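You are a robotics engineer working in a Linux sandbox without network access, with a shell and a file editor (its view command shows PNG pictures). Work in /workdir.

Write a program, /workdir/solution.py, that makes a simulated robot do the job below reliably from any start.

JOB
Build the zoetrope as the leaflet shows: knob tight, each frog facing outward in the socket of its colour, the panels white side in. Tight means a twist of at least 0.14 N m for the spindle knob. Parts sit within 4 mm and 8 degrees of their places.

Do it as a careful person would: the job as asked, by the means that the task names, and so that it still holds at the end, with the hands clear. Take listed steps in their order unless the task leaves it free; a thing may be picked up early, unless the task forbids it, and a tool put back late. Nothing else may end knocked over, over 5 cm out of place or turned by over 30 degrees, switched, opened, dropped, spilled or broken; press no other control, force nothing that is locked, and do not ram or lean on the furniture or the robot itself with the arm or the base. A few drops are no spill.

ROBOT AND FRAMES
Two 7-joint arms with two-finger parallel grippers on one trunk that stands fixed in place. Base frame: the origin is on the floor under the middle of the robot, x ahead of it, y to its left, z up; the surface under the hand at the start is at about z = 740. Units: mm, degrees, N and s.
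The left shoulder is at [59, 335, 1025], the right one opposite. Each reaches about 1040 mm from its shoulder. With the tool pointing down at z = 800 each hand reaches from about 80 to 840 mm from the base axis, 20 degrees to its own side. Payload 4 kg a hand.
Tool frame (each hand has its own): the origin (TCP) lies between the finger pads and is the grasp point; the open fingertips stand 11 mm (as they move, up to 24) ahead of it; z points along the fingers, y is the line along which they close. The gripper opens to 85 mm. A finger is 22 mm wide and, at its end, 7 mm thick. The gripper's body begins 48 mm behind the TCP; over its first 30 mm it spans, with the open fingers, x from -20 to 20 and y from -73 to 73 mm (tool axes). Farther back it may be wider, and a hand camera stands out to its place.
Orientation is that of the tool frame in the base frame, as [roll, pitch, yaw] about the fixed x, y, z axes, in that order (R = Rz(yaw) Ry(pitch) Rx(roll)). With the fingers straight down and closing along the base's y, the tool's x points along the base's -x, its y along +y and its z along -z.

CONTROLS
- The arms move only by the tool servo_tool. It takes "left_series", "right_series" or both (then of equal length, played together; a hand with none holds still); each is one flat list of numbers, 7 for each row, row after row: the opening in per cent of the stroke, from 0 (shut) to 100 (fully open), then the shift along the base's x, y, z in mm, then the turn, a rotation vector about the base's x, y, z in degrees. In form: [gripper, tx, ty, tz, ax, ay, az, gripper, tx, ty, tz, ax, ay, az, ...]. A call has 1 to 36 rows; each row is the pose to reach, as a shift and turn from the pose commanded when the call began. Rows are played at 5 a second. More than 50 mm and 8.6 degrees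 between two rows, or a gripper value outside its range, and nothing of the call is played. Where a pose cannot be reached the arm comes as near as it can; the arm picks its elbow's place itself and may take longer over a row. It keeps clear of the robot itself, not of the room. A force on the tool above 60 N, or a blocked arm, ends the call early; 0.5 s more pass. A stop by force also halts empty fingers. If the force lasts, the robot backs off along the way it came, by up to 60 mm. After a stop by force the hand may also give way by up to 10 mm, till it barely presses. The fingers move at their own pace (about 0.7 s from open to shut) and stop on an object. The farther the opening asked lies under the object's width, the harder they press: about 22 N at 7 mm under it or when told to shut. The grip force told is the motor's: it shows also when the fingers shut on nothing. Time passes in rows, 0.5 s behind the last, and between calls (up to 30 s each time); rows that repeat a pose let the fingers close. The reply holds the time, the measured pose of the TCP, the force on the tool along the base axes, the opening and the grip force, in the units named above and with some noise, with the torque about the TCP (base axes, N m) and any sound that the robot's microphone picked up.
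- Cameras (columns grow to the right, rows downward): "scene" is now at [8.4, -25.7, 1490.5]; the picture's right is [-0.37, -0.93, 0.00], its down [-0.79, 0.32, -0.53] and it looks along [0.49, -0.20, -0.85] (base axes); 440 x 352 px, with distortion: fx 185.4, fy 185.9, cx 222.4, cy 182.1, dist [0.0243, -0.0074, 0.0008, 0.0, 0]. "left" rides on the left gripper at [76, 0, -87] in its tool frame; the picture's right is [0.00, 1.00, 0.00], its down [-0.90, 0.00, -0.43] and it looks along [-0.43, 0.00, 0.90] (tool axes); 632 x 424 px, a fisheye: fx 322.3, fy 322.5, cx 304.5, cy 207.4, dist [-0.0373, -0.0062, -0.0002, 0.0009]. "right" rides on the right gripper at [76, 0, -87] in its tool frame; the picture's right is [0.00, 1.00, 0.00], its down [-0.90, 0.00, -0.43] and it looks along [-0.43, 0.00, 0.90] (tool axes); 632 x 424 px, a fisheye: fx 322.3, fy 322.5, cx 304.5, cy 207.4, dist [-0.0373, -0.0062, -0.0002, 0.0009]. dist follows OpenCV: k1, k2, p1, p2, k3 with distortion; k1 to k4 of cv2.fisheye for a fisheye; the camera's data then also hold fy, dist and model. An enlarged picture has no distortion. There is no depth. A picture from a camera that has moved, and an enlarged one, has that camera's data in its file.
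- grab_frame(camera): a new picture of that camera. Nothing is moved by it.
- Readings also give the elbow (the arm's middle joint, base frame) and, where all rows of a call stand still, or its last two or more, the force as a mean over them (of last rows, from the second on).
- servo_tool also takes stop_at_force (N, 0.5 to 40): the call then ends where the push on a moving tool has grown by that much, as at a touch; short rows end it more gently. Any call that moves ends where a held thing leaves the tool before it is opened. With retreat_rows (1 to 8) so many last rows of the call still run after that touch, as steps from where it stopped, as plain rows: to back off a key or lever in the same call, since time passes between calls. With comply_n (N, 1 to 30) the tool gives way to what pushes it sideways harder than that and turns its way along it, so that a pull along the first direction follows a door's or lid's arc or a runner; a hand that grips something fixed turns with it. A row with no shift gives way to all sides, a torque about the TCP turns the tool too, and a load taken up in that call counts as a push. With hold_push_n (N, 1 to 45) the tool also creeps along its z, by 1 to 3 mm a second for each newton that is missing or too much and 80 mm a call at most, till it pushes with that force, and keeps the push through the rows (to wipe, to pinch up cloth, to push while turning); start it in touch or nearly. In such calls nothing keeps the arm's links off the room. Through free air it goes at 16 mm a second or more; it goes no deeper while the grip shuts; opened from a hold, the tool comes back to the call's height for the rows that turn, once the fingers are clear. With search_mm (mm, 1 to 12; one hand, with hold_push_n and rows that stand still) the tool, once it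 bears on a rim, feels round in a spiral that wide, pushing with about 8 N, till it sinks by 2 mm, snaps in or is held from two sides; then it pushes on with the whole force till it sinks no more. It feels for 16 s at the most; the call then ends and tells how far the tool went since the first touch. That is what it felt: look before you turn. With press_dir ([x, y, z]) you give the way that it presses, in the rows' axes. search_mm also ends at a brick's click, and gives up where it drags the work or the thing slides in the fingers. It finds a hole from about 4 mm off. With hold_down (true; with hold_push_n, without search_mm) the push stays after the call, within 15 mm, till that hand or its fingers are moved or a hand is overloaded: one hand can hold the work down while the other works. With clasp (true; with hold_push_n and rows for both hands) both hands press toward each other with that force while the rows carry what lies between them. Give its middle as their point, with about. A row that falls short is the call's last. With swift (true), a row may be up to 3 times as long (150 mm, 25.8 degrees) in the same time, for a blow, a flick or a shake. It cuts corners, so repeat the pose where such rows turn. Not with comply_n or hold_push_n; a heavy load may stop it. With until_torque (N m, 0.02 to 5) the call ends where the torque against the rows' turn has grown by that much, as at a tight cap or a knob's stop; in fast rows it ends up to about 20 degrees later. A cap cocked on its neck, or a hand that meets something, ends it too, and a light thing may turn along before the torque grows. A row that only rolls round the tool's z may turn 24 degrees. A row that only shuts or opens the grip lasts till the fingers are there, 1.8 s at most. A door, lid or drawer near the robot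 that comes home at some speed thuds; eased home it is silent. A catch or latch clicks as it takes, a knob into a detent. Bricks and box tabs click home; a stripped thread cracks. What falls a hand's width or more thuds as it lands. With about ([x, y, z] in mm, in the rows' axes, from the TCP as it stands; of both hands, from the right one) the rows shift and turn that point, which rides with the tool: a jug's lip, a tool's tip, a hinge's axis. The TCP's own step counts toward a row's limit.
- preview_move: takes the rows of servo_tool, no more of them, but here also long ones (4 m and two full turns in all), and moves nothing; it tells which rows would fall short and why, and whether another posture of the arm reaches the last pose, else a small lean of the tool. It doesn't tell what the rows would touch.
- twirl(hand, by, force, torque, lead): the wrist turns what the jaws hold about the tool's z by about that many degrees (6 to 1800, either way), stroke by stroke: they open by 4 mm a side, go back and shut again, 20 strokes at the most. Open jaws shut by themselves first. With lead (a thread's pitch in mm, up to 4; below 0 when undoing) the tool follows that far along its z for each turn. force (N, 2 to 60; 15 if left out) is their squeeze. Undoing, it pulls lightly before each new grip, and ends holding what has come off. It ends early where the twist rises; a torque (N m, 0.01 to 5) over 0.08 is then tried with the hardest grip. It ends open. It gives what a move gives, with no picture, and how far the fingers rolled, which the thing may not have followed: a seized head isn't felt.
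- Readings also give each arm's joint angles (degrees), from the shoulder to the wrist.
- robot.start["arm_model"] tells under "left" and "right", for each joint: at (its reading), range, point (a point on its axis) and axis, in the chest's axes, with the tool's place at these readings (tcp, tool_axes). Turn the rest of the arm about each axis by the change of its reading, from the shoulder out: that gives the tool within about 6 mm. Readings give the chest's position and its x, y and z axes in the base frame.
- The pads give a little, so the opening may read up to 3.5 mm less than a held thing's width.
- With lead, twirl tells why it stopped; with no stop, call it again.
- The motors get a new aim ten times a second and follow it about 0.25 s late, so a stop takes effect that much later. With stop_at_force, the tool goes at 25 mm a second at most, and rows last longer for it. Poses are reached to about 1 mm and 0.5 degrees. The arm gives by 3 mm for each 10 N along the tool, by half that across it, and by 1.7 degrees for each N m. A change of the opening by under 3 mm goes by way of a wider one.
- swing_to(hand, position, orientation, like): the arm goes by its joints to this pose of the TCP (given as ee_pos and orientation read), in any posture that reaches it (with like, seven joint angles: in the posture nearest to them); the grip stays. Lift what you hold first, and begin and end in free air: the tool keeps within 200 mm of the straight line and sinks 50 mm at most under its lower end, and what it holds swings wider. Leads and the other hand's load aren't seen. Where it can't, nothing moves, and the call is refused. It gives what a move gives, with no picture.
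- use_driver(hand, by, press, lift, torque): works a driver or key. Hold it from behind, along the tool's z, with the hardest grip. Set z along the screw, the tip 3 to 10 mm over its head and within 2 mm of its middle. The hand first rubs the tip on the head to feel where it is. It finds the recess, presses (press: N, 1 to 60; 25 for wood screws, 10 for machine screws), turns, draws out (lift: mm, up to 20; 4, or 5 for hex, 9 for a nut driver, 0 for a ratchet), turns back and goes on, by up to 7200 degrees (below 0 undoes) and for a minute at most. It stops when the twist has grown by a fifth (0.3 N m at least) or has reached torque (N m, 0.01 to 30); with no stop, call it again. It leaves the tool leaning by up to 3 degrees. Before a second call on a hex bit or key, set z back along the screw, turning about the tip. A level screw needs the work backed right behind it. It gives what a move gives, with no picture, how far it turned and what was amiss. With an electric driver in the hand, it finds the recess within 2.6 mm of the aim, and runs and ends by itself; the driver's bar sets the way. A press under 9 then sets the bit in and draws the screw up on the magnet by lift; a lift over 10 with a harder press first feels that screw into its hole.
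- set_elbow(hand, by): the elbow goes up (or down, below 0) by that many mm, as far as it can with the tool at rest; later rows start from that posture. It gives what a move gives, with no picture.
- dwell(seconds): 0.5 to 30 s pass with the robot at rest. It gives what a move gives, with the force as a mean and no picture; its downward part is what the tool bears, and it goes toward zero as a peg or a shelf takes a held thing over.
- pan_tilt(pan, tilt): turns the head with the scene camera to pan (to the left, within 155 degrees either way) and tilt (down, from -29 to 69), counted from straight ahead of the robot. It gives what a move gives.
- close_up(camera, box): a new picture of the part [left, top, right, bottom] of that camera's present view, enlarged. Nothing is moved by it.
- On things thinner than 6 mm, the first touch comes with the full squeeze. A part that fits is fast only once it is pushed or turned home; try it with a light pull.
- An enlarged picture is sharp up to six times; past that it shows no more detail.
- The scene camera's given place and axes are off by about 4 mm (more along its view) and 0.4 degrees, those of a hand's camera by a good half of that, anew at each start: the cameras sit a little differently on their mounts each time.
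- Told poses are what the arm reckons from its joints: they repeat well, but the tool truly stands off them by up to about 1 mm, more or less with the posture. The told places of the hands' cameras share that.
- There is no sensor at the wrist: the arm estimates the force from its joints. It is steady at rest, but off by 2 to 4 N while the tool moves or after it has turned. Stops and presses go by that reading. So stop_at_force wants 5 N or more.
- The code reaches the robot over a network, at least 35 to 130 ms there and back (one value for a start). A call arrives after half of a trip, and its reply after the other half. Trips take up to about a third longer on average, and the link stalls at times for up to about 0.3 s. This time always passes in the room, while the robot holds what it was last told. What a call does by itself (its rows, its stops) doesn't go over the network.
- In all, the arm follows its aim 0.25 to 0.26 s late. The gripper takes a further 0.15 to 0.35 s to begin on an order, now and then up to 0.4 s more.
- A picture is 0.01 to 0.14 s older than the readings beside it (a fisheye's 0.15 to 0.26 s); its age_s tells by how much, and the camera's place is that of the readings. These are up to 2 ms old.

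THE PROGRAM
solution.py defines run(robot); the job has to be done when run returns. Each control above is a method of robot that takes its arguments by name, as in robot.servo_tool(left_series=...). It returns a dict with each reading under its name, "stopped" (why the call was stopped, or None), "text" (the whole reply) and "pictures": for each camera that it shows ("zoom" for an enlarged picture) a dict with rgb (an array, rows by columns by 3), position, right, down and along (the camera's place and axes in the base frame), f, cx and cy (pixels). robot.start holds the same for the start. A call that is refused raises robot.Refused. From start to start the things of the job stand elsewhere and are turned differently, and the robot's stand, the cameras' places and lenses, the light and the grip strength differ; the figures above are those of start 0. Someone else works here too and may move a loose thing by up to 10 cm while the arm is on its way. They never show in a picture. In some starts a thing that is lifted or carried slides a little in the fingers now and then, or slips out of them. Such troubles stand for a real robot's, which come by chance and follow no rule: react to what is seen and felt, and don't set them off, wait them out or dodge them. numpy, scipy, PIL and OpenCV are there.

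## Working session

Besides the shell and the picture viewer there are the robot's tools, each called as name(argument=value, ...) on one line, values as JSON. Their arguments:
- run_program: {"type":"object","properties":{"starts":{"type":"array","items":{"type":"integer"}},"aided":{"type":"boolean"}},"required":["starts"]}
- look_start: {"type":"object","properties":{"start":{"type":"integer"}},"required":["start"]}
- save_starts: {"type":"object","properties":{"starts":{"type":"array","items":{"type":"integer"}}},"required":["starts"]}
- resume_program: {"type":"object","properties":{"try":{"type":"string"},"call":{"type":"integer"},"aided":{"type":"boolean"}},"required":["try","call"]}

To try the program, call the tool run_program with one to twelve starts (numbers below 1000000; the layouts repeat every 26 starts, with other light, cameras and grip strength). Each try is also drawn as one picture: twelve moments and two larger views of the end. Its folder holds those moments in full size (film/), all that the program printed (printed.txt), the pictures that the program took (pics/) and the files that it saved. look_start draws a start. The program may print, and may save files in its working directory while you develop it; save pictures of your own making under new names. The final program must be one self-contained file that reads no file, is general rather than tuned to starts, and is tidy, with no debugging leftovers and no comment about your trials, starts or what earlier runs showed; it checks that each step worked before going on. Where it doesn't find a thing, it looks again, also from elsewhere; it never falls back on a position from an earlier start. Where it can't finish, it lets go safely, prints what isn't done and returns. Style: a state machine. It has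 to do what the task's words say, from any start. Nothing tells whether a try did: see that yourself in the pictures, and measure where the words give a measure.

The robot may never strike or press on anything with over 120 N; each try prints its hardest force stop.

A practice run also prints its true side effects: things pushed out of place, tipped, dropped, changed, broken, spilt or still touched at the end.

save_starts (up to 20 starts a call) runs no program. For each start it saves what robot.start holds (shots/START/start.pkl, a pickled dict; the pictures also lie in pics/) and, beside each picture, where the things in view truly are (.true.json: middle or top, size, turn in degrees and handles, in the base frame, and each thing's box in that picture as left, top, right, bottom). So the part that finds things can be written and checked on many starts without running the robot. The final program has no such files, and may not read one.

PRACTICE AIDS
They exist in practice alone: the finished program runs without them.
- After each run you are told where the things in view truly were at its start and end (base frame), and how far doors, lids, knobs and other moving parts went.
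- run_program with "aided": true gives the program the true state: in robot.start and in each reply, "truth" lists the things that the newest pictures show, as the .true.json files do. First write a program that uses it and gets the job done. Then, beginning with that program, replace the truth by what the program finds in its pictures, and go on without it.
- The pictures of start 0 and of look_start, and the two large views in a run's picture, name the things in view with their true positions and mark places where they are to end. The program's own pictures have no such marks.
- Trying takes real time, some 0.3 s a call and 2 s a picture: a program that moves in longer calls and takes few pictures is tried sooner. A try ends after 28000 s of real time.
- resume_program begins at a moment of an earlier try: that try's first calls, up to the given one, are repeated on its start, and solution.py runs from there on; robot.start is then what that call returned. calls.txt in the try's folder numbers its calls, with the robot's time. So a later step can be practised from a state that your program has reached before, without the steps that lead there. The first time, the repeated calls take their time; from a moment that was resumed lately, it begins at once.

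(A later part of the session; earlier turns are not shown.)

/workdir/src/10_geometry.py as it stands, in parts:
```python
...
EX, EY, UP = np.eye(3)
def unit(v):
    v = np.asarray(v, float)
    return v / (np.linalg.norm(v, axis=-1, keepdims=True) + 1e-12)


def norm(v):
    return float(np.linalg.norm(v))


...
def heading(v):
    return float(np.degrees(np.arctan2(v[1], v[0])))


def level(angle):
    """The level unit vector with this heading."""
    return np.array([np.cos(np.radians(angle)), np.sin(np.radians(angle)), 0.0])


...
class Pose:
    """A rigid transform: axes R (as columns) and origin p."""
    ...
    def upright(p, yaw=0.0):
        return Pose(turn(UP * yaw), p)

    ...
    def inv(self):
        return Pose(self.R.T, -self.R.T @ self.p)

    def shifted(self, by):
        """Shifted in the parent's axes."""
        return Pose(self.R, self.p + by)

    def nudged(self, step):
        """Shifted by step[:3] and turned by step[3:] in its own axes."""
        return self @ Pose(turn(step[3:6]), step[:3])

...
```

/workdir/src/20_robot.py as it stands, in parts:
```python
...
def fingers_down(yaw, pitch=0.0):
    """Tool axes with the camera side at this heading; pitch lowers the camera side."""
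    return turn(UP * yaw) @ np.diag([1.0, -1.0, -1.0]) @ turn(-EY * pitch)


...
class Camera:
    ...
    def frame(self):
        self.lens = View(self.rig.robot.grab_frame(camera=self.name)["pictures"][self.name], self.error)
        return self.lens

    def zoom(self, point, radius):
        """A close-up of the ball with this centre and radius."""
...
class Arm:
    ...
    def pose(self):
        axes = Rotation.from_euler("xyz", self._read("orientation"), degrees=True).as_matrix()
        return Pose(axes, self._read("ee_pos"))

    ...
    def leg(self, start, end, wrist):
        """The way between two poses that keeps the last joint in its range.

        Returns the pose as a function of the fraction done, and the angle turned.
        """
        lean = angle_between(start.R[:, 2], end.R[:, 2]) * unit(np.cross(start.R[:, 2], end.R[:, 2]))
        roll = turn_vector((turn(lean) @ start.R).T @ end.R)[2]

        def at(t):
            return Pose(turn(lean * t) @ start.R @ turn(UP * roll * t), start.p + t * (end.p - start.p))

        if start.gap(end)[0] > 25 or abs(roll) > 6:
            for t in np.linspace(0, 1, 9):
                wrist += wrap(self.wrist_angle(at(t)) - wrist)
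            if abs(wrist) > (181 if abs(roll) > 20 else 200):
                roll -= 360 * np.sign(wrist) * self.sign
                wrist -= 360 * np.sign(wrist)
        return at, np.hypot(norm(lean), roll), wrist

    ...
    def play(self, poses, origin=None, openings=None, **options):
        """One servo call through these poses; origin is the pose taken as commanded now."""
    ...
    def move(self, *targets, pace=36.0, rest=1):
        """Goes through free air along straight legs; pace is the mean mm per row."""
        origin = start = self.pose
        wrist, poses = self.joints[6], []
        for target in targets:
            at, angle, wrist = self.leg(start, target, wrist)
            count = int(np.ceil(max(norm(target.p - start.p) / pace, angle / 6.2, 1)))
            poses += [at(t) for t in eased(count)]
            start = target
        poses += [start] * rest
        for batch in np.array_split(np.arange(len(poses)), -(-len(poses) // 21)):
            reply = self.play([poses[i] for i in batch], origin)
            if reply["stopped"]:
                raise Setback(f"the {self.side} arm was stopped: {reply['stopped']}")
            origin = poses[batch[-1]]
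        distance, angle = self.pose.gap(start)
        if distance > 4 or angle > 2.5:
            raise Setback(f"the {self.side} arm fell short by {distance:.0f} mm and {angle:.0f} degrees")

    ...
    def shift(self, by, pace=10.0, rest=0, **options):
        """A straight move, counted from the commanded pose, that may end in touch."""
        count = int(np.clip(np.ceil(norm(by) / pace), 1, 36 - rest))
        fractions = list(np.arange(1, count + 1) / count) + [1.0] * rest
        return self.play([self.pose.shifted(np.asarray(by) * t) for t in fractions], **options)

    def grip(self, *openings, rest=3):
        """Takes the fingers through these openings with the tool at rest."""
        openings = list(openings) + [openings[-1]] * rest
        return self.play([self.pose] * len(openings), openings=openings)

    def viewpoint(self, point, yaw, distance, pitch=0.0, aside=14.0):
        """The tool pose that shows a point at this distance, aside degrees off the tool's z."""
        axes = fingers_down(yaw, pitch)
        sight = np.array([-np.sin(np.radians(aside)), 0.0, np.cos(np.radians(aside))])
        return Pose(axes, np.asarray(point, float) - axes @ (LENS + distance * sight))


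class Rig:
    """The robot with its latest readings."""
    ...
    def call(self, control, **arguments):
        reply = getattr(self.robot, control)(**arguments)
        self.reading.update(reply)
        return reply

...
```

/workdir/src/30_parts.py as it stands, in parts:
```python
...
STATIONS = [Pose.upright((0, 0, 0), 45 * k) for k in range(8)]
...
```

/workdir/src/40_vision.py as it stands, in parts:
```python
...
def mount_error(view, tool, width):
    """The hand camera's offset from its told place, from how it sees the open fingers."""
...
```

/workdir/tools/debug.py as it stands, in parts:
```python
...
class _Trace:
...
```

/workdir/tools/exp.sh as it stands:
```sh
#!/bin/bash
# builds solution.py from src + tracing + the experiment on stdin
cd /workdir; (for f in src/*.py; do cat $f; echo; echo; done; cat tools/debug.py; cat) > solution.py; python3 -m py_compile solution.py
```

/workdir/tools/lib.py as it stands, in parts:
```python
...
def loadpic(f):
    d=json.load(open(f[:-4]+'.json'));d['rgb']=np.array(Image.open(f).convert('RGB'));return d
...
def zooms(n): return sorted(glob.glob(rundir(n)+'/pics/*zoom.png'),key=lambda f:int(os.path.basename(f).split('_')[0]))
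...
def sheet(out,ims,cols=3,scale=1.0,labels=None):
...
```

```bash
cd /workdir && sed -i 's/(181 if abs(roll) > 20 else 200)/(181 if abs(roll) > 20 else 300)/; s/if distance > 4 or angle > 2.5/if distance > 9 or angle > 2.5/' src/20_robot.py && tools/exp.sh <<'EOF'
def run(robot):
    rig=Rig(_Trace(robot));L,R=rig.arms['left'],rig.arms['right']
    L.camera.error=Pose().nudged([-1.56,1.39,-1.51,0,.27,.12])
    P=Pose.upright([407.,-210.2,772],106.05)
    L.move(L.pose.shifted(UP*40))
    def frog(c,yaw,ln,k,rel,deep,off):
        F=Pose.upright(np.array(c)-level(yaw)*.9,yaw);print('FROG',k,F.p,yaw)
        G=Pose(fingers_down(yaw+rel),np.array(c)+UP*(24-deep))
        L.opening=50
        L.move(L.viewpoint(c,yaw+rel,250,0,0),rest=2);L.camera.zoom(F.p,45)
        if k>5:
          for y in (60,180,300):
            L.move(L.viewpoint(c,yaw+rel+y,260,15,35).shifted(UP*(40 if k==7 else 0)),rest=2);L.camera.zoom(F.p-UP*15,40)
          L.move(G.shifted(UP*130))
        L.move(G.shifted(UP*45),rest=2,pace=25);L.camera.zoom(F.p-UP*10,35)
        L.move(G,pace=12,rest=2);L.camera.zoom(F.p-UP*10,30)
        L.grip(40,34,28,22,15,0,rest=2);L.camera.zoom(F.p-UP*10,30)
        H=L.pose.inv()@F
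        T=Pose.upright(P.p,P.yaw)@STATIONS[k]@Pose(p=[66+off[0],off[1],17+ln+8])@H.inv()
        L.move(Pose(G.R,np.r_[G.p[:2],950]),Pose(T.R,np.r_[T.p[:2],940]),T,rest=2,pace=30)
        L.camera.zoom((L.pose@H)([0,0,-ln*.5]),45)
        L.play([T.shifted(UP*3),T.shifted(-UP*3)])
        L.shift(-UP*22,pace=2,stop_at_force=6)
        print('tip',P.inv()((L.pose@H)([0,0,-ln])))
        L.camera.zoom((L.pose@H)([0,0,-ln*.5]),45)
        if P.inv()((L.pose@H)([0,0,-ln]))[2]>9:
            r=L.shift(0*UP,rest=2,hold_push_n=8,search_mm=5);print(r['text'].split('head pan')[1])
            print('tip',P.inv()((L.pose@H)([0,0,-ln])))
            L.camera.zoom((L.pose@H)([0,0,-ln*.5]),45)
        c=(L.pose@H)([0,0,-ln*.5])
        L.grip(L.width+10,rest=3);L.move(L.pose.shifted(UP*50),pace=15,rest=2);L.camera.zoom(c,45)
        L.move(Pose(T.R,np.r_[T.p[:2],940]))
    frog([478+.2,89-1.5,751+46],-84,46,6,90,6,(1.2,0))
    frog([553.17,283.35,766.7],-2.9,26.7,0,0,5,(-3,0))
    for i,off in ((0,(0,0)),(1,(1.2,1.2))):
      c0=np.array([351+38*i,189-2*i,751.])
      G=Pose(fingers_down(87),c0+UP*104)
      L.opening=22
      L.move(Pose(G.R,c0+UP*200),rest=2);L.camera.zoom(c0+UP*80,70);L.camera.frame()
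      L.move(G.shifted(UP*35),rest=2);L.camera.zoom(c0+UP*90,55)
      L.move(G,pace=10);L.grip(12,0,rest=3);L.camera.zoom(c0+UP*90,55)
      H=L.pose.inv()@Pose.upright(c0,177)
      L.shift(UP*24,pace=4,rest=2)
      T=Pose.upright(P.p,P.yaw)@STATIONS[i]@Pose(p=[106+off[0],off[1],22+8])@H.inv()
      L.move(Pose(G.R,np.r_[G.p[:2],995]),Pose(T.R,np.r_[T.p[:2],995]),T,rest=2,pace=30)
      L.camera.zoom((L.pose@H)([0,0,60]),70);L.camera.frame()
      L.play([T.shifted(UP*3),T.shifted(-UP*3)])
      L.shift(-UP*26,pace=2,stop_at_force=6)
      print('tip',P.inv()((L.pose@H).p));c=(L.pose@H)([0,0,60])
      L.camera.zoom(c,70)
      L.grip(18,rest=3);L.move(L.pose.shifted(UP*60),pace=15,rest=2);L.camera.zoom(c,70)
    rig.head.frame();rig.head.zoom(P.p+UP*40,130)
    frog([383+1.2,297+1,740+33.7],38,33.7,7,180,3,(0,1.2))
    print(' '*1500)
EOF
```

```text
(no output)
```

resume_program(try="011_start8", call=104)

```text
start 8: the program ran to its end; ended at 526 s after 120 calls; force stops 0; side effects: none; picture: runs/013_start8/film.png
truly, at the start (base frame, mm): zoetrope foot middle [406.0, -210.0, 781.0], turned -66.0 degrees; zoetrope platter middle [495.0, -567.0, 771.0], turned -104.0 degrees; hopping frog middle [552.0, 284.0, 761.0], turned 87.0 degrees; drum panel middle [351.0, 189.0, 801.0], turned -93.0 degrees; hopping frog middle [640.0, -94.0, 767.0], turned -5.0 degrees; drum panel middle [389.0, 187.0, 801.0], turned -93.0 degrees; hopping frog middle [630.0, -192.0, 773.0], turned 58.0 degrees; drum panel middle [427.0, 185.0, 801.0], turned -93.0 degrees; hopping frog middle [310.0, 65.0, 777.0], turned -27.0 degrees; drum panel middle [465.0, 183.0, 801.0], turned -93.0 degrees; hopping frog middle [687.0, 148.0, 779.0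], turned 126.0 degrees; drum panel middle [503.0, 181.0, 801.0], turned -93.0 degrees; hopping frog middle [365.0, 35.0, 787.0], turned -50.0 degrees; drum panel middle [541.0, 179.0, 801.0], turned -93.0 degrees; hopping frog middle [478.0, 89.0, 781.0], turned 6.0 degrees; drum panel middle [579.0, 177.0, 801.0], turned -93.0 degrees
truly, at the end (base frame, mm): zoetrope platter middle [407.0, -210.0, 792.0], turned -164.0 degrees; hopping frog middle [571.0, 367.0, 756.0], turned 32.0 degrees; drum panel middle [378.0, -108.0, 828.0], turned -164.0 degrees; hopping frog middle [640.0, -94.0, 767.0], turned -5.0 degrees; drum panel middle [314.0, -158.0, 828.0], turned -119.0 degrees; hopping frog middle [630.0, -192.0, 773.0], turned 58.0 degrees; drum panel middle [427.0, 185.0, 801.0], turned -93.0 degrees; hopping frog middle [374.0, -268.0, 815.0], turned -29.0 degrees; drum panel middle [465.0, 183.0, 801.0], turned -93.0 degrees; drum panel middle [503.0, 181.0, 801.0], turned -93.0 degrees; hopping frog middle [365.0, 35.0, 787.0], turned -50.0 degrees; drum panel middle [541.0, 179.0, 801.0], turned -93.0 degrees; hopping frog middle [469.0, -193.0, 808.0], turned 106.0 degrees; drum panel middle [579.0, 177.0, 801.0], turned -93.0 degrees; hopping frog middle [438.0, -153.0, 802.0], turned 151.0 degrees; spindle knob middle [407.0, -210.0, 826.0], turned 39.0 degrees
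-0.5,0.7] T0.04 w26.9/30.2 q[60,51,18,63,-15,66,76]  
  #115 t520.8 w261 servo l [439.8,-153.0,832.0] [-179.9,-0.1,-118.6] F[-0.4,0.4,0.6] T0.18 w26.3/30.0 q[59,52,17,65,-15,64,76] {'stop_at_force': 6} {'stopped': "stopped in row 11 (left hand): the force on the tool changed by as much as was asked; the commanded pose now lies on the row's line,as far along as the tool got",'stopped in row 11 (left hand)': "the force on the tool changed by as much as was asked; the commanded pose now lies on the row's line,as far along as the tool got"}
tip [ 46.  -46.1   5.5]
  #116 close_up left z39
  #117 t522.9 w265 servo l [439.0,-152.8,831.8] [-179.9,-0.1,-118.6] F[0.3,0.2,-0.3] T0.01 w36.4/0.0 q[59,52,17,65,-15,64,76]  
  #118 t524.7 w267 servo l [439.4,-152.6,881.6] [-179.9,-0.1,-118.6] F[0.1,0.4,-0.8] T0.14 w36.4/0.1 q[59,49,17,61,-14,70,75]  
  #119 close_up left z40
  #120 t525.9 w269 servo l [438.7,-151.6,939.7] [-179.8,0.3,-118.7] F[0.4,1.0,0.1] T0.02 w36.4/0.1 q[59,46,17,56,-12,78,74]
```

```bash
cd /workdir && cat runs/013_start8/printed.txt | sed "s/(left hand): the force.*//; s/ q\[[-0-9,]*\]//; s/ w[0-9]* servo l//" | cut -c1-400; cd tools; python3 -c "
from lib import *
Z=zooms(13);print(len(Z))
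sheet('a',[loadpic(z)['rgb'] for z in Z],9,.33)"
```

```text
  #1 grab_frame left z-1
  #2 grab_frame right z-1
  #3 grab_frame scene z-1
  #4 t340.1 [375.1,-268.4,938.4] [-179.9,0.1,-119.3] F[0.2,-0.3,-0.6] T-0.03 w36.1/0.0  
FROG 6 [478.1  88.4 797. ] -84
  #5 t343.1 [391.2,-60.8,951.2] [179.8,0.0,-44.4] F[-0.3,-2.7,-1.3] T-0.25 w50.1/0.0  
  #6 t345.9 [402.2,79.7,959.9] [179.8,-0.2,6.2] F[0.0,-1.5,-0.2] T-0.31 w50.1/0.1  
  #7 close_up left z0
  #8 t349.0 [521.0,181.9,899.4] [-179.8,15.3,65.9] F[-2.2,-1.2,0.8] T-0.14 w50.1/0.0  
  #9 close_up left z1
  #10 t354.0 [442.3,125.8,899.6] [-178.4,-7.3,-62.3] F[1.6,-0.1,0.7] T-0.18 w50.1/0.1  
  #11 t358.8 [375.2,76.5,900.0] [179.9,14.9,-173.6] F[1.2,0.7,-0.1] T0.03 w50.1/0.1  
  #12 close_up left z2
  #13 t361.6 [467.2,34.9,899.9] [179.5,7.7,-105.9] F[0.0,-0.7,-0.2] T-0.11 w50.1/0.0  
  #14 t364.4 [538.2,4.4,900.1] [-179.9,15.1,-54.2] F[-0.4,-0.3,0.4] T-0.09 w50.1/0.1  
  #15 close_up left z3
  #16 t367.4 [478.6,87.7,944.8] [179.9,0.2,6.0] F[0.0,-1.3,-0.9] T-0.29 w50.1/0.1  
  #17 t369.2 [478.0,87.4,860.1] [179.9,-0.1,5.9] F[0.3,-1.9,0.9] T-0.22 w50.1/0.0  
  #18 close_up left z4
  #19 t371.0 [478.0,87.7,814.4] [179.9,-0.1,5.9] F[-0.2,-1.6,1.5] T-0.25 w50.1/0.0  
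  #20 close_up left z5
  #21 t373.9 [477.6,86.8,814.9] [-179.9,-0.3,6.0] F[0.8,-1.2,0.9] T-0.18 w33.9/30.0  
  #22 close_up left z6
  #23 t377.4 [476.3,-63.3,945.0] [-179.6,0.2,59.7] F[-0.3,-0.2,-1.5] T-0.26 w33.9/30.0  
  #24 t380.5 [474.0,-191.4,861.0] [-179.8,-0.4,106.1] F[-0.9,-0.5,-0.4] T-0.1 w33.9/30.2  
  #25 close_up left z7
  #26 t381.6 [473.0,-192.1,857.3] [-179.8,-0.4,106.1] F[0.7,-1.1,-0.2] T-0.01 w33.9/30.3  
  #27 t383.5 [472.5,-192.6,851.4] [-179.8,-0.2,106.0] F[-1.0,0.0,1.6] T-0.1 w33.9/29.9 {'stop_at_force': 6} {'stopped': "stopped in row 7 
tip [ -0.6 -66.2  15.5]
  #28 close_up left z8
  #29 t387.4 [471.1,-192.6,841.4] [-179.5,0.1,105.9] F[-1.6,0.2,2.3] T-0.1 w33.9/29.7 {'hold_push_n': 8,'search_mm': 5} {'stopped': 'stopped in row 3 (left hand): it sank and bears again,or is held from two sides; the commanded pose is now the measured one','the left tool went since the first touch': [-1.5,0.2,-9.3],'stopped in row 3 (left hand)': 'it sank and bears again,or is held from two sides
, tilt: [-17.0, 61.6]
stopped in row 3 (left hand): it sank and bears again, or is held from two sides; the commanded pose is now the measured one
tip [ -0.6 -64.5   5.5]
  #30 close_up left z9
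  #31 t389.2 [471.0,-192.4,840.4] [-179.5,0.1,105.9] F[-0.7,0.2,1.0] T-0.21 w43.7/0.1  
  #32 t391.0 [471.5,-192.9,890.9] [-179.5,0.1,105.9] F[0.1,0.9,0.0] T-0.16 w43.7/0.0  
  #33 close_up left z10
  #34 t392.4 [472.7,-191.4,939.5] [179.9,-0.2,105.8] F[-0.2,-0.5,0.6] T-0.21 w43.7/0.1  
FROG 0 [552.3 283.4 766.7] -2.9
  #35 t397.0 [477.2,287.3,929.9] [-179.9,-0.2,-2.7] F[0.3,-0.7,0.6] T-0.3 w50.4/0.0  
  #36 close_up left z11
  #37 t399.2 [553.3,283.4,830.4] [-179.9,0.0,-2.7] F[-1.2,-0.3,0.9] T-0.25 w50.4/0.0  
  #38 close_up left z12
  #39 t401.1 [553.4,283.6,786.0] [-179.9,0.1,-3.2] F[-0.2,0.1,1.0] T-0.23 w50.4/0.1  
  #40 close_up left z13
  #41 t404.7 [553.5,283.6,786.2] [-179.9,0.1,-3.2] F[-0.3,-0.1,1.1] T-0.22 w0.0/25.4  
  #42 close_up left z14
  #43 t408.6 [470.5,67.4,944.9] [179.6,0.0,52.0] F[-0.3,0.0,0.5] T-0.36 w0.0/24.9  
  #44 t412.2 [388.7,-148.5,843.0] [179.9,0.2,105.8] F[0.0,0.8,1.0] T-0.08 w0.0/25.1  
  #45 close_up left z15
  #46 t413.2 [389.5,-149.0,840.0] [179.9,0.2,105.8] F[-0.1,0.7,1.3] T-0.15 w0.0/24.9  
  #47 t416.0 [389.2,-148.8,817.9] [179.9,0.2,105.8] F[-0.3,-0.4,-0.3] T0.09 w0.0/25.2 {'stop_at_force': 6} 
tip [62.6 -0.3 -0.3]
  #48 close_up left z16
  #49 t417.8 [389.2,-148.8,818.4] [179.9,0.2,105.8] F[-0.3,-0.3,0.0] T0.06 w10.1/0.0  
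  #50 t419.6 [389.1,-149.3,868.2] [179.9,0.2,105.8] F[0.2,-1.3,-2.4] T0.08 w10.1/0.0  
  #51 close_up left z17
  #52 t420.9 [389.6,-148.2,940.4] [-179.7,-0.2,105.8] F[-0.8,-0.1,-0.5] T0.18 w10.1/0.1  
  #53 t423.8 [349.7,188.6,950.9] [179.7,0.0,87.1] F[0.2,-1.7,-2.0] T-0.07 w22.1/0.1  
  #54 close_up left z18
  #55 grab_frame left z18
  #56 t425.4 [352.0,189.6,889.7] [-179.8,-0.1,87.2] F[-0.2,-1.3,-0.7] T-0.07 w22.1/0.0  
  #57 close_up left z19
  #58 t427.2 [350.9,189.2,854.8] [-179.7,-0.1,86.6] F[-0.5,-0.8,-0.1] T0.07 w22.1/0.0  
  #59 t429.4 [351.1,189.2,854.9] [-179.8,-0.1,86.7] F[0.4,-0.9,0.1] T-0.01 w3.9/27.0  
  #60 close_up left z20
  #61 t431.6 [350.8,188.8,879.2] [-179.7,0.3,86.7] F[-0.7,-0.6,-0.4] T0.02 w3.9/27.2  
  #62 t436.4 [377.4,-108.4,905.6] [179.9,-0.2,15.6] F[-1.1,-0.7,-0.3] T-0.03 w3.9/27.4  
  #63 close_up left z21
  #64 grab_frame left z21
  #65 t437.5 [379.1,-108.4,903.4] [-179.6,-0.2,16.1] F[-0.5,-1.8,-1.1] T-0.05 w3.9/26.9  
  #66 t441.0 [378.7,-108.7,880.5] [-179.7,-0.1,16.0] F[0.7,0.5,0.8] T0.07 w3.9/26.7 {'stop_at_force': 6} {'stopped': "stopped in row 13 
tip [105.6  -0.7   4.6]
  #67 close_up left z22
  #68 t442.9 [378.7,-108.8,880.6] [-179.7,-0.1,16.0] F[0.8,0.5,0.1] T0.11 w17.9/0.0  
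  #69 t444.6 [378.3,-108.6,940.4] [-179.7,-0.1,16.0] F[-0.3,0.0,1.0] T-0.04 w17.9/0.0  
  #70 close_up left z23
  #71 t448.1 [388.6,186.7,951.2] [179.9,-0.1,86.7] F[0.7,0.5,1.0] T0.26 w22.1/0.0  
  #72 close_up left z24
  #73 grab_frame left z24
  #74 t449.6 [388.8,188.0,889.7] [179.9,-0.1,87.2] F[0.8,0.9,0.1] T0.11 w22.1/0.1  
  #75 close_up left z25
  #76 t451.2 [390.0,186.4,855.1] [-179.9,0.3,87.2] F[1.1,0.8,1.5] T0.16 w22.1/0.0  
  #77 t453.4 [389.9,186.4,855.0] [-179.9,0.3,87.2] F[1.0,1.1,1.3] T0.15 w3.9/26.9  
  #78 close_up left z26
  #79 t455.6 [389.6,186.6,879.1] [-179.9,0.3,87.2] F[-0.6,2.0,-1.3] T0.12 w3.9/26.8  
  #80 t460.4 [312.8,-160.3,906.0] [-179.9,0.4,61.0] F[0.5,1.2,-0.2] T0.11 w3.9/26.5  
  #81 close_up left z27
  #82 grab_frame left z27
  #83 t461.5 [313.3,-160.7,903.3] [-179.9,-0.1,61.5] F[0.0,1.1,-0.8] T0.02 w3.9/27.2  
  #84 t464.9 [313.7,-160.5,880.9] [-179.8,0.0,61.5] F[0.5,-0.4,1.8] T0.11 w3.9/27.1 {'stop_at_force': 6} {'stopped': "stopped in row 13 
tip [75.1 75.9  4.9]
  #85 close_up left z28
  #86 t466.5 [313.7,-160.5,880.9] [-179.8,0.0,61.5] F[0.4,-0.8,1.0] T0.08 w17.9/0.0  
  #87 t468.3 [313.3,-160.4,941.1] [-179.8,0.0,61.5] F[-0.2,-0.1,0.1] T-0.08 w17.9/0.0  
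  #88 close_up left z29
  #89 grab_frame scene z29
  #90 close_up scene z30
FROG 7 [383.5 297.4 773.7] 38
  #91 t472.9 [386.8,122.9,938.6] [-180.0,0.0,-53.0] F[0.4,-1.0,-0.1] T0.17 w50.1/0.1  
  #92 t476.8 [444.7,344.3,936.4] [-179.9,0.0,-142.2] F[-1.0,-0.1,-0.3] T0.08 w50.1/0.1  
  #93 close_up left z31
  #94 t480.1 [398.0,196.5,916.8] [179.8,15.4,-82.2] F[-0.3,0.4,0.7] T0.07 w50.1/0.1  
  #95 close_up left z32
  #96 t482.9 [437.2,289.9,916.1] [179.3,7.5,-13.8] F[0.4,-0.9,0.5] T-0.06 w50.1/0.0  
  #97 t485.7 [465.8,361.7,915.8] [180.0,14.6,38.3] F[0.1,-1.9,1.0] T0.08 w50.1/0.1  
  #98 close_up left z33
  #99 t488.6 [364.9,347.0,915.9] [179.1,8.0,106.0] F[1.4,-0.2,0.7] T0.17 w50.1/0.1  
  #100 t491.3 [289.0,336.2,917.4] [180.0,14.9,157.9] F[0.7,1.1,0.8] T0.12 w50.1/0.0  
  #101 close_up left z34
  #102 t495.4 [316.8,324.9,918.8] [169.6,0.2,67.4] F[-0.8,-0.6,0.4] T0.09 w50.1/0.1  
  #103 t499.4 [359.4,307.5,922.0] [-177.1,-2.5,-66.1] F[-0.5,-1.0,0.8] T0.04 w50.1/0.1  
  #104 t503.1 [384.0,298.0,924.1] [-179.9,0.2,-142.1] F[-0.5,-0.4,1.6] T0.27 w50.1/0.0  
  #105 t504.9 [384.1,298.3,839.6] [179.9,0.1,-142.0] F[0.8,0.6,1.3] T0.17 w50.1/0.0  
  #106 close_up left z35
  #107 t506.8 [384.4,297.1,794.4] [-180.0,0.1,-141.9] F[0.8,0.4,1.4] T0.3 w50.1/0.1  
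  #108 close_up left z36
  #109 t510.0 [384.6,297.0,794.5] [-180.0,0.1,-141.9] F[0.4,0.4,1.4] T0.23 w26.9/30.5  
  #110 close_up left z37
  #111 t513.6 [410.7,73.1,945.2] [-179.9,-0.1,-130.4] F[0.2,0.3,0.0] T0.1 w26.9/30.5  
  #112 t516.8 [438.5,-150.5,851.9] [179.9,0.0,-119.1] F[0.0,-0.2,0.7] T0.16 w26.9/30.9  
  #113 close_up left z38
  #114 t517.9 [439.3,-152.5,848.8] [179.9,0.0,-118.6] F[0.3,-0.5,0.7] T0.04 w26.9/30.2  
  #115 t520.8 [439.8,-153.0,832.0] [-179.9,-0.1,-118.6] F[-0.4,0.4,0.6] T0.18 w26.3/30.0 {'stop_at_force': 6} {'stopped': "stopped in row 11 
tip [ 46.  -46.1   5.5]
  #116 close_up left z39
  #117 t522.9 [439.0,-152.8,831.8] [-179.9,-0.1,-118.6] F[0.3,0.2,-0.3] T0.01 w36.4/0.0  
  #118 t524.7 [439.4,-152.6,881.6] [-179.9,-0.1,-118.6] F[0.1,0.4,-0.8] T0.14 w36.4/0.1  
  #119 close_up left z40
  #120 t525.9 [438.7,-151.6,939.7] [-179.8,0.3,-118.7] F[0.4,1.0,0.1] T0.02 w36.4/0.1  
                                                                                                                                                                                                                                                                                                                                                                                                                
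41
```

View /workdir/pics/a.png

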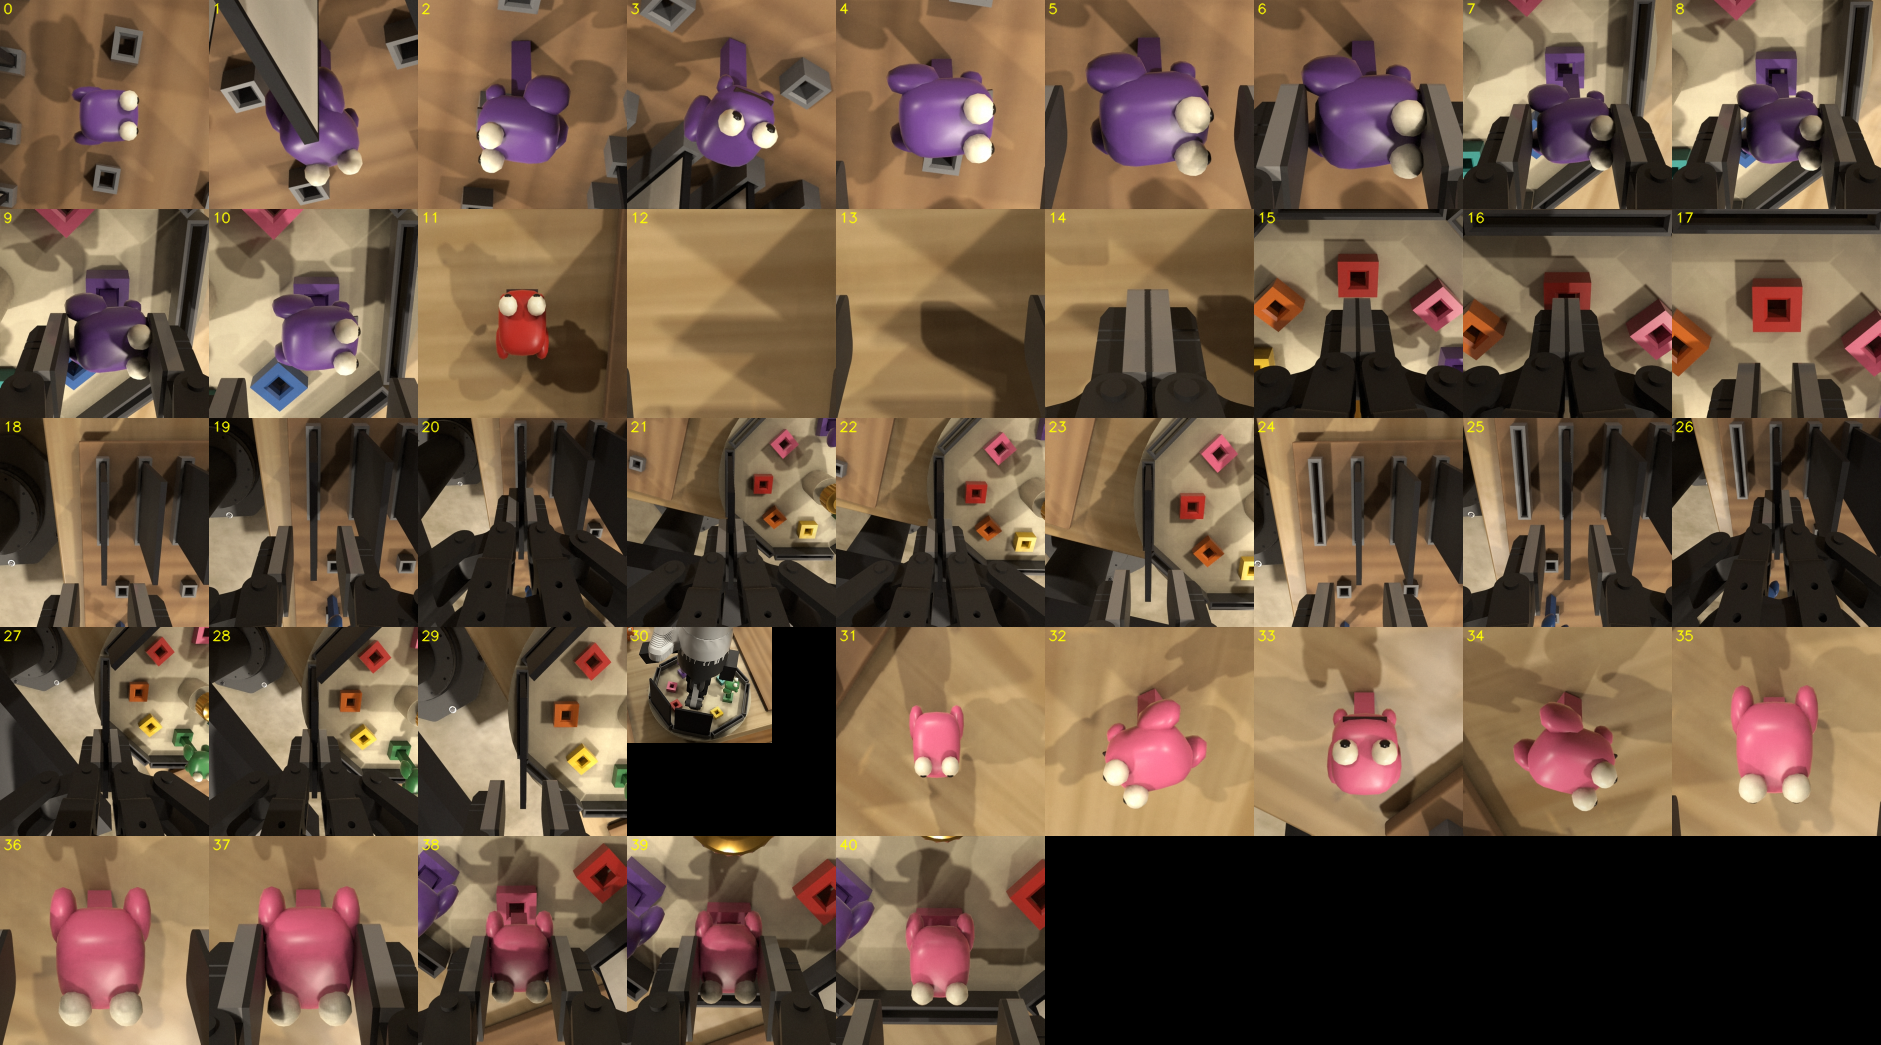

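```bash
cd /workdir
tools/exp.sh <<'EOF'
def run(robot):
    tr=_Trace(robot);rig=Rig(tr);L,R=rig.arms['left'],rig.arms['right'];log=[];T={}
    for t in robot.start['truth']: T[(t['name'],tuple(np.round(np.array(t['centre'])/5)))]=t
    cal={}
    for a in (L,R):
        a.camera.error,sh=mount_error(a.camera.lens,a.pose,85.);cal[a.side]=(a.camera.error.R,a.camera.error.p,sh)
    def park(a): a.move(Pose(a.pose.R,[min(a.pose.p[0],430),a.pose.p[1],1060]),Pose(fingers_down(a.sign*45),[250,a.sign*550,1085]))
    park(L);park(R)
    rig.call('pan_tilt',pan=-12,tilt=57);rig.head.frame()
    oc=robot.close_up
    def cu(**k):
        r=oc(**k)
        for t in r.get('truth',[]):
            if 'centre' in t: T[(t['name'],tuple(np.round(np.array(t['centre'])/5)))]=t
        return r
    robot.close_up=cu
    for x in (320,640):
        for y in (-640,-320,0,320):
            rig.head.zoom(np.array([x,y,760.]),185);log.append(('survey','scene',None))
    rig.head.zoom(np.array([700,-150,900.]),330);log.append(('leaflet','scene',None))
    th=list(T.values());print(sorted(set(t['name'] for t in th)))
    def views(a,t,D,rad,off):
        c=np.array(t['centre'],float)
        for k in (0,1):
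            d=unit((c-a.shoulder)*[1,1,0]);far=norm((c-a.shoulder)[:2])>660
            V=a.viewpoint(c,heading(d),D,-15 if far else 0,25 if far else 0)
            if k: V=V.shifted(V.R[:,1]*off)
            V.p[2]=max(V.p[2],915)
            try: a.move(V,rest=2)
            except Setback as e: print(e)
            a.camera.zoom(c,rad[k]);log.append((t['name'],a.side,t))
    for a in (R,L):
        mine=[t for t in th if (t['centre'][1]>0)==(a is L)]
        mine.sort(key=lambda t:-abs(t['centre'][1]))
        for t in mine:
            if 'frog' in t['name'] or 'knob' in t['name']: views(a,t,240,(130,60),80)
            if t['name'] in('zoetrope foot','zoetrope platter'): views(a,t,260,(130,110),60)
        if a is L:
            P=sorted([t for t in th if 'drum panel'==t['name']],key=lambda t:t['centre'][0])
            for t in (P[0],P[4]):
                c=np.array(t['centre'],float)
                for dx in (-45,45):
                    a.move(a.viewpoint(c+[dx,0,50],-90,190,0,14),rest=2);a.camera.zoom(c,110);log.append(('panel','left',t))
        a.camera.frame()
        park(a)
        a.camera.frame()
    _pickle.dump(dict(log=log,cal=cal,truth=list(T.values())),open('data.pkl','wb'))
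    print(' '*1500)
EOF
```

```text
(no output)
```

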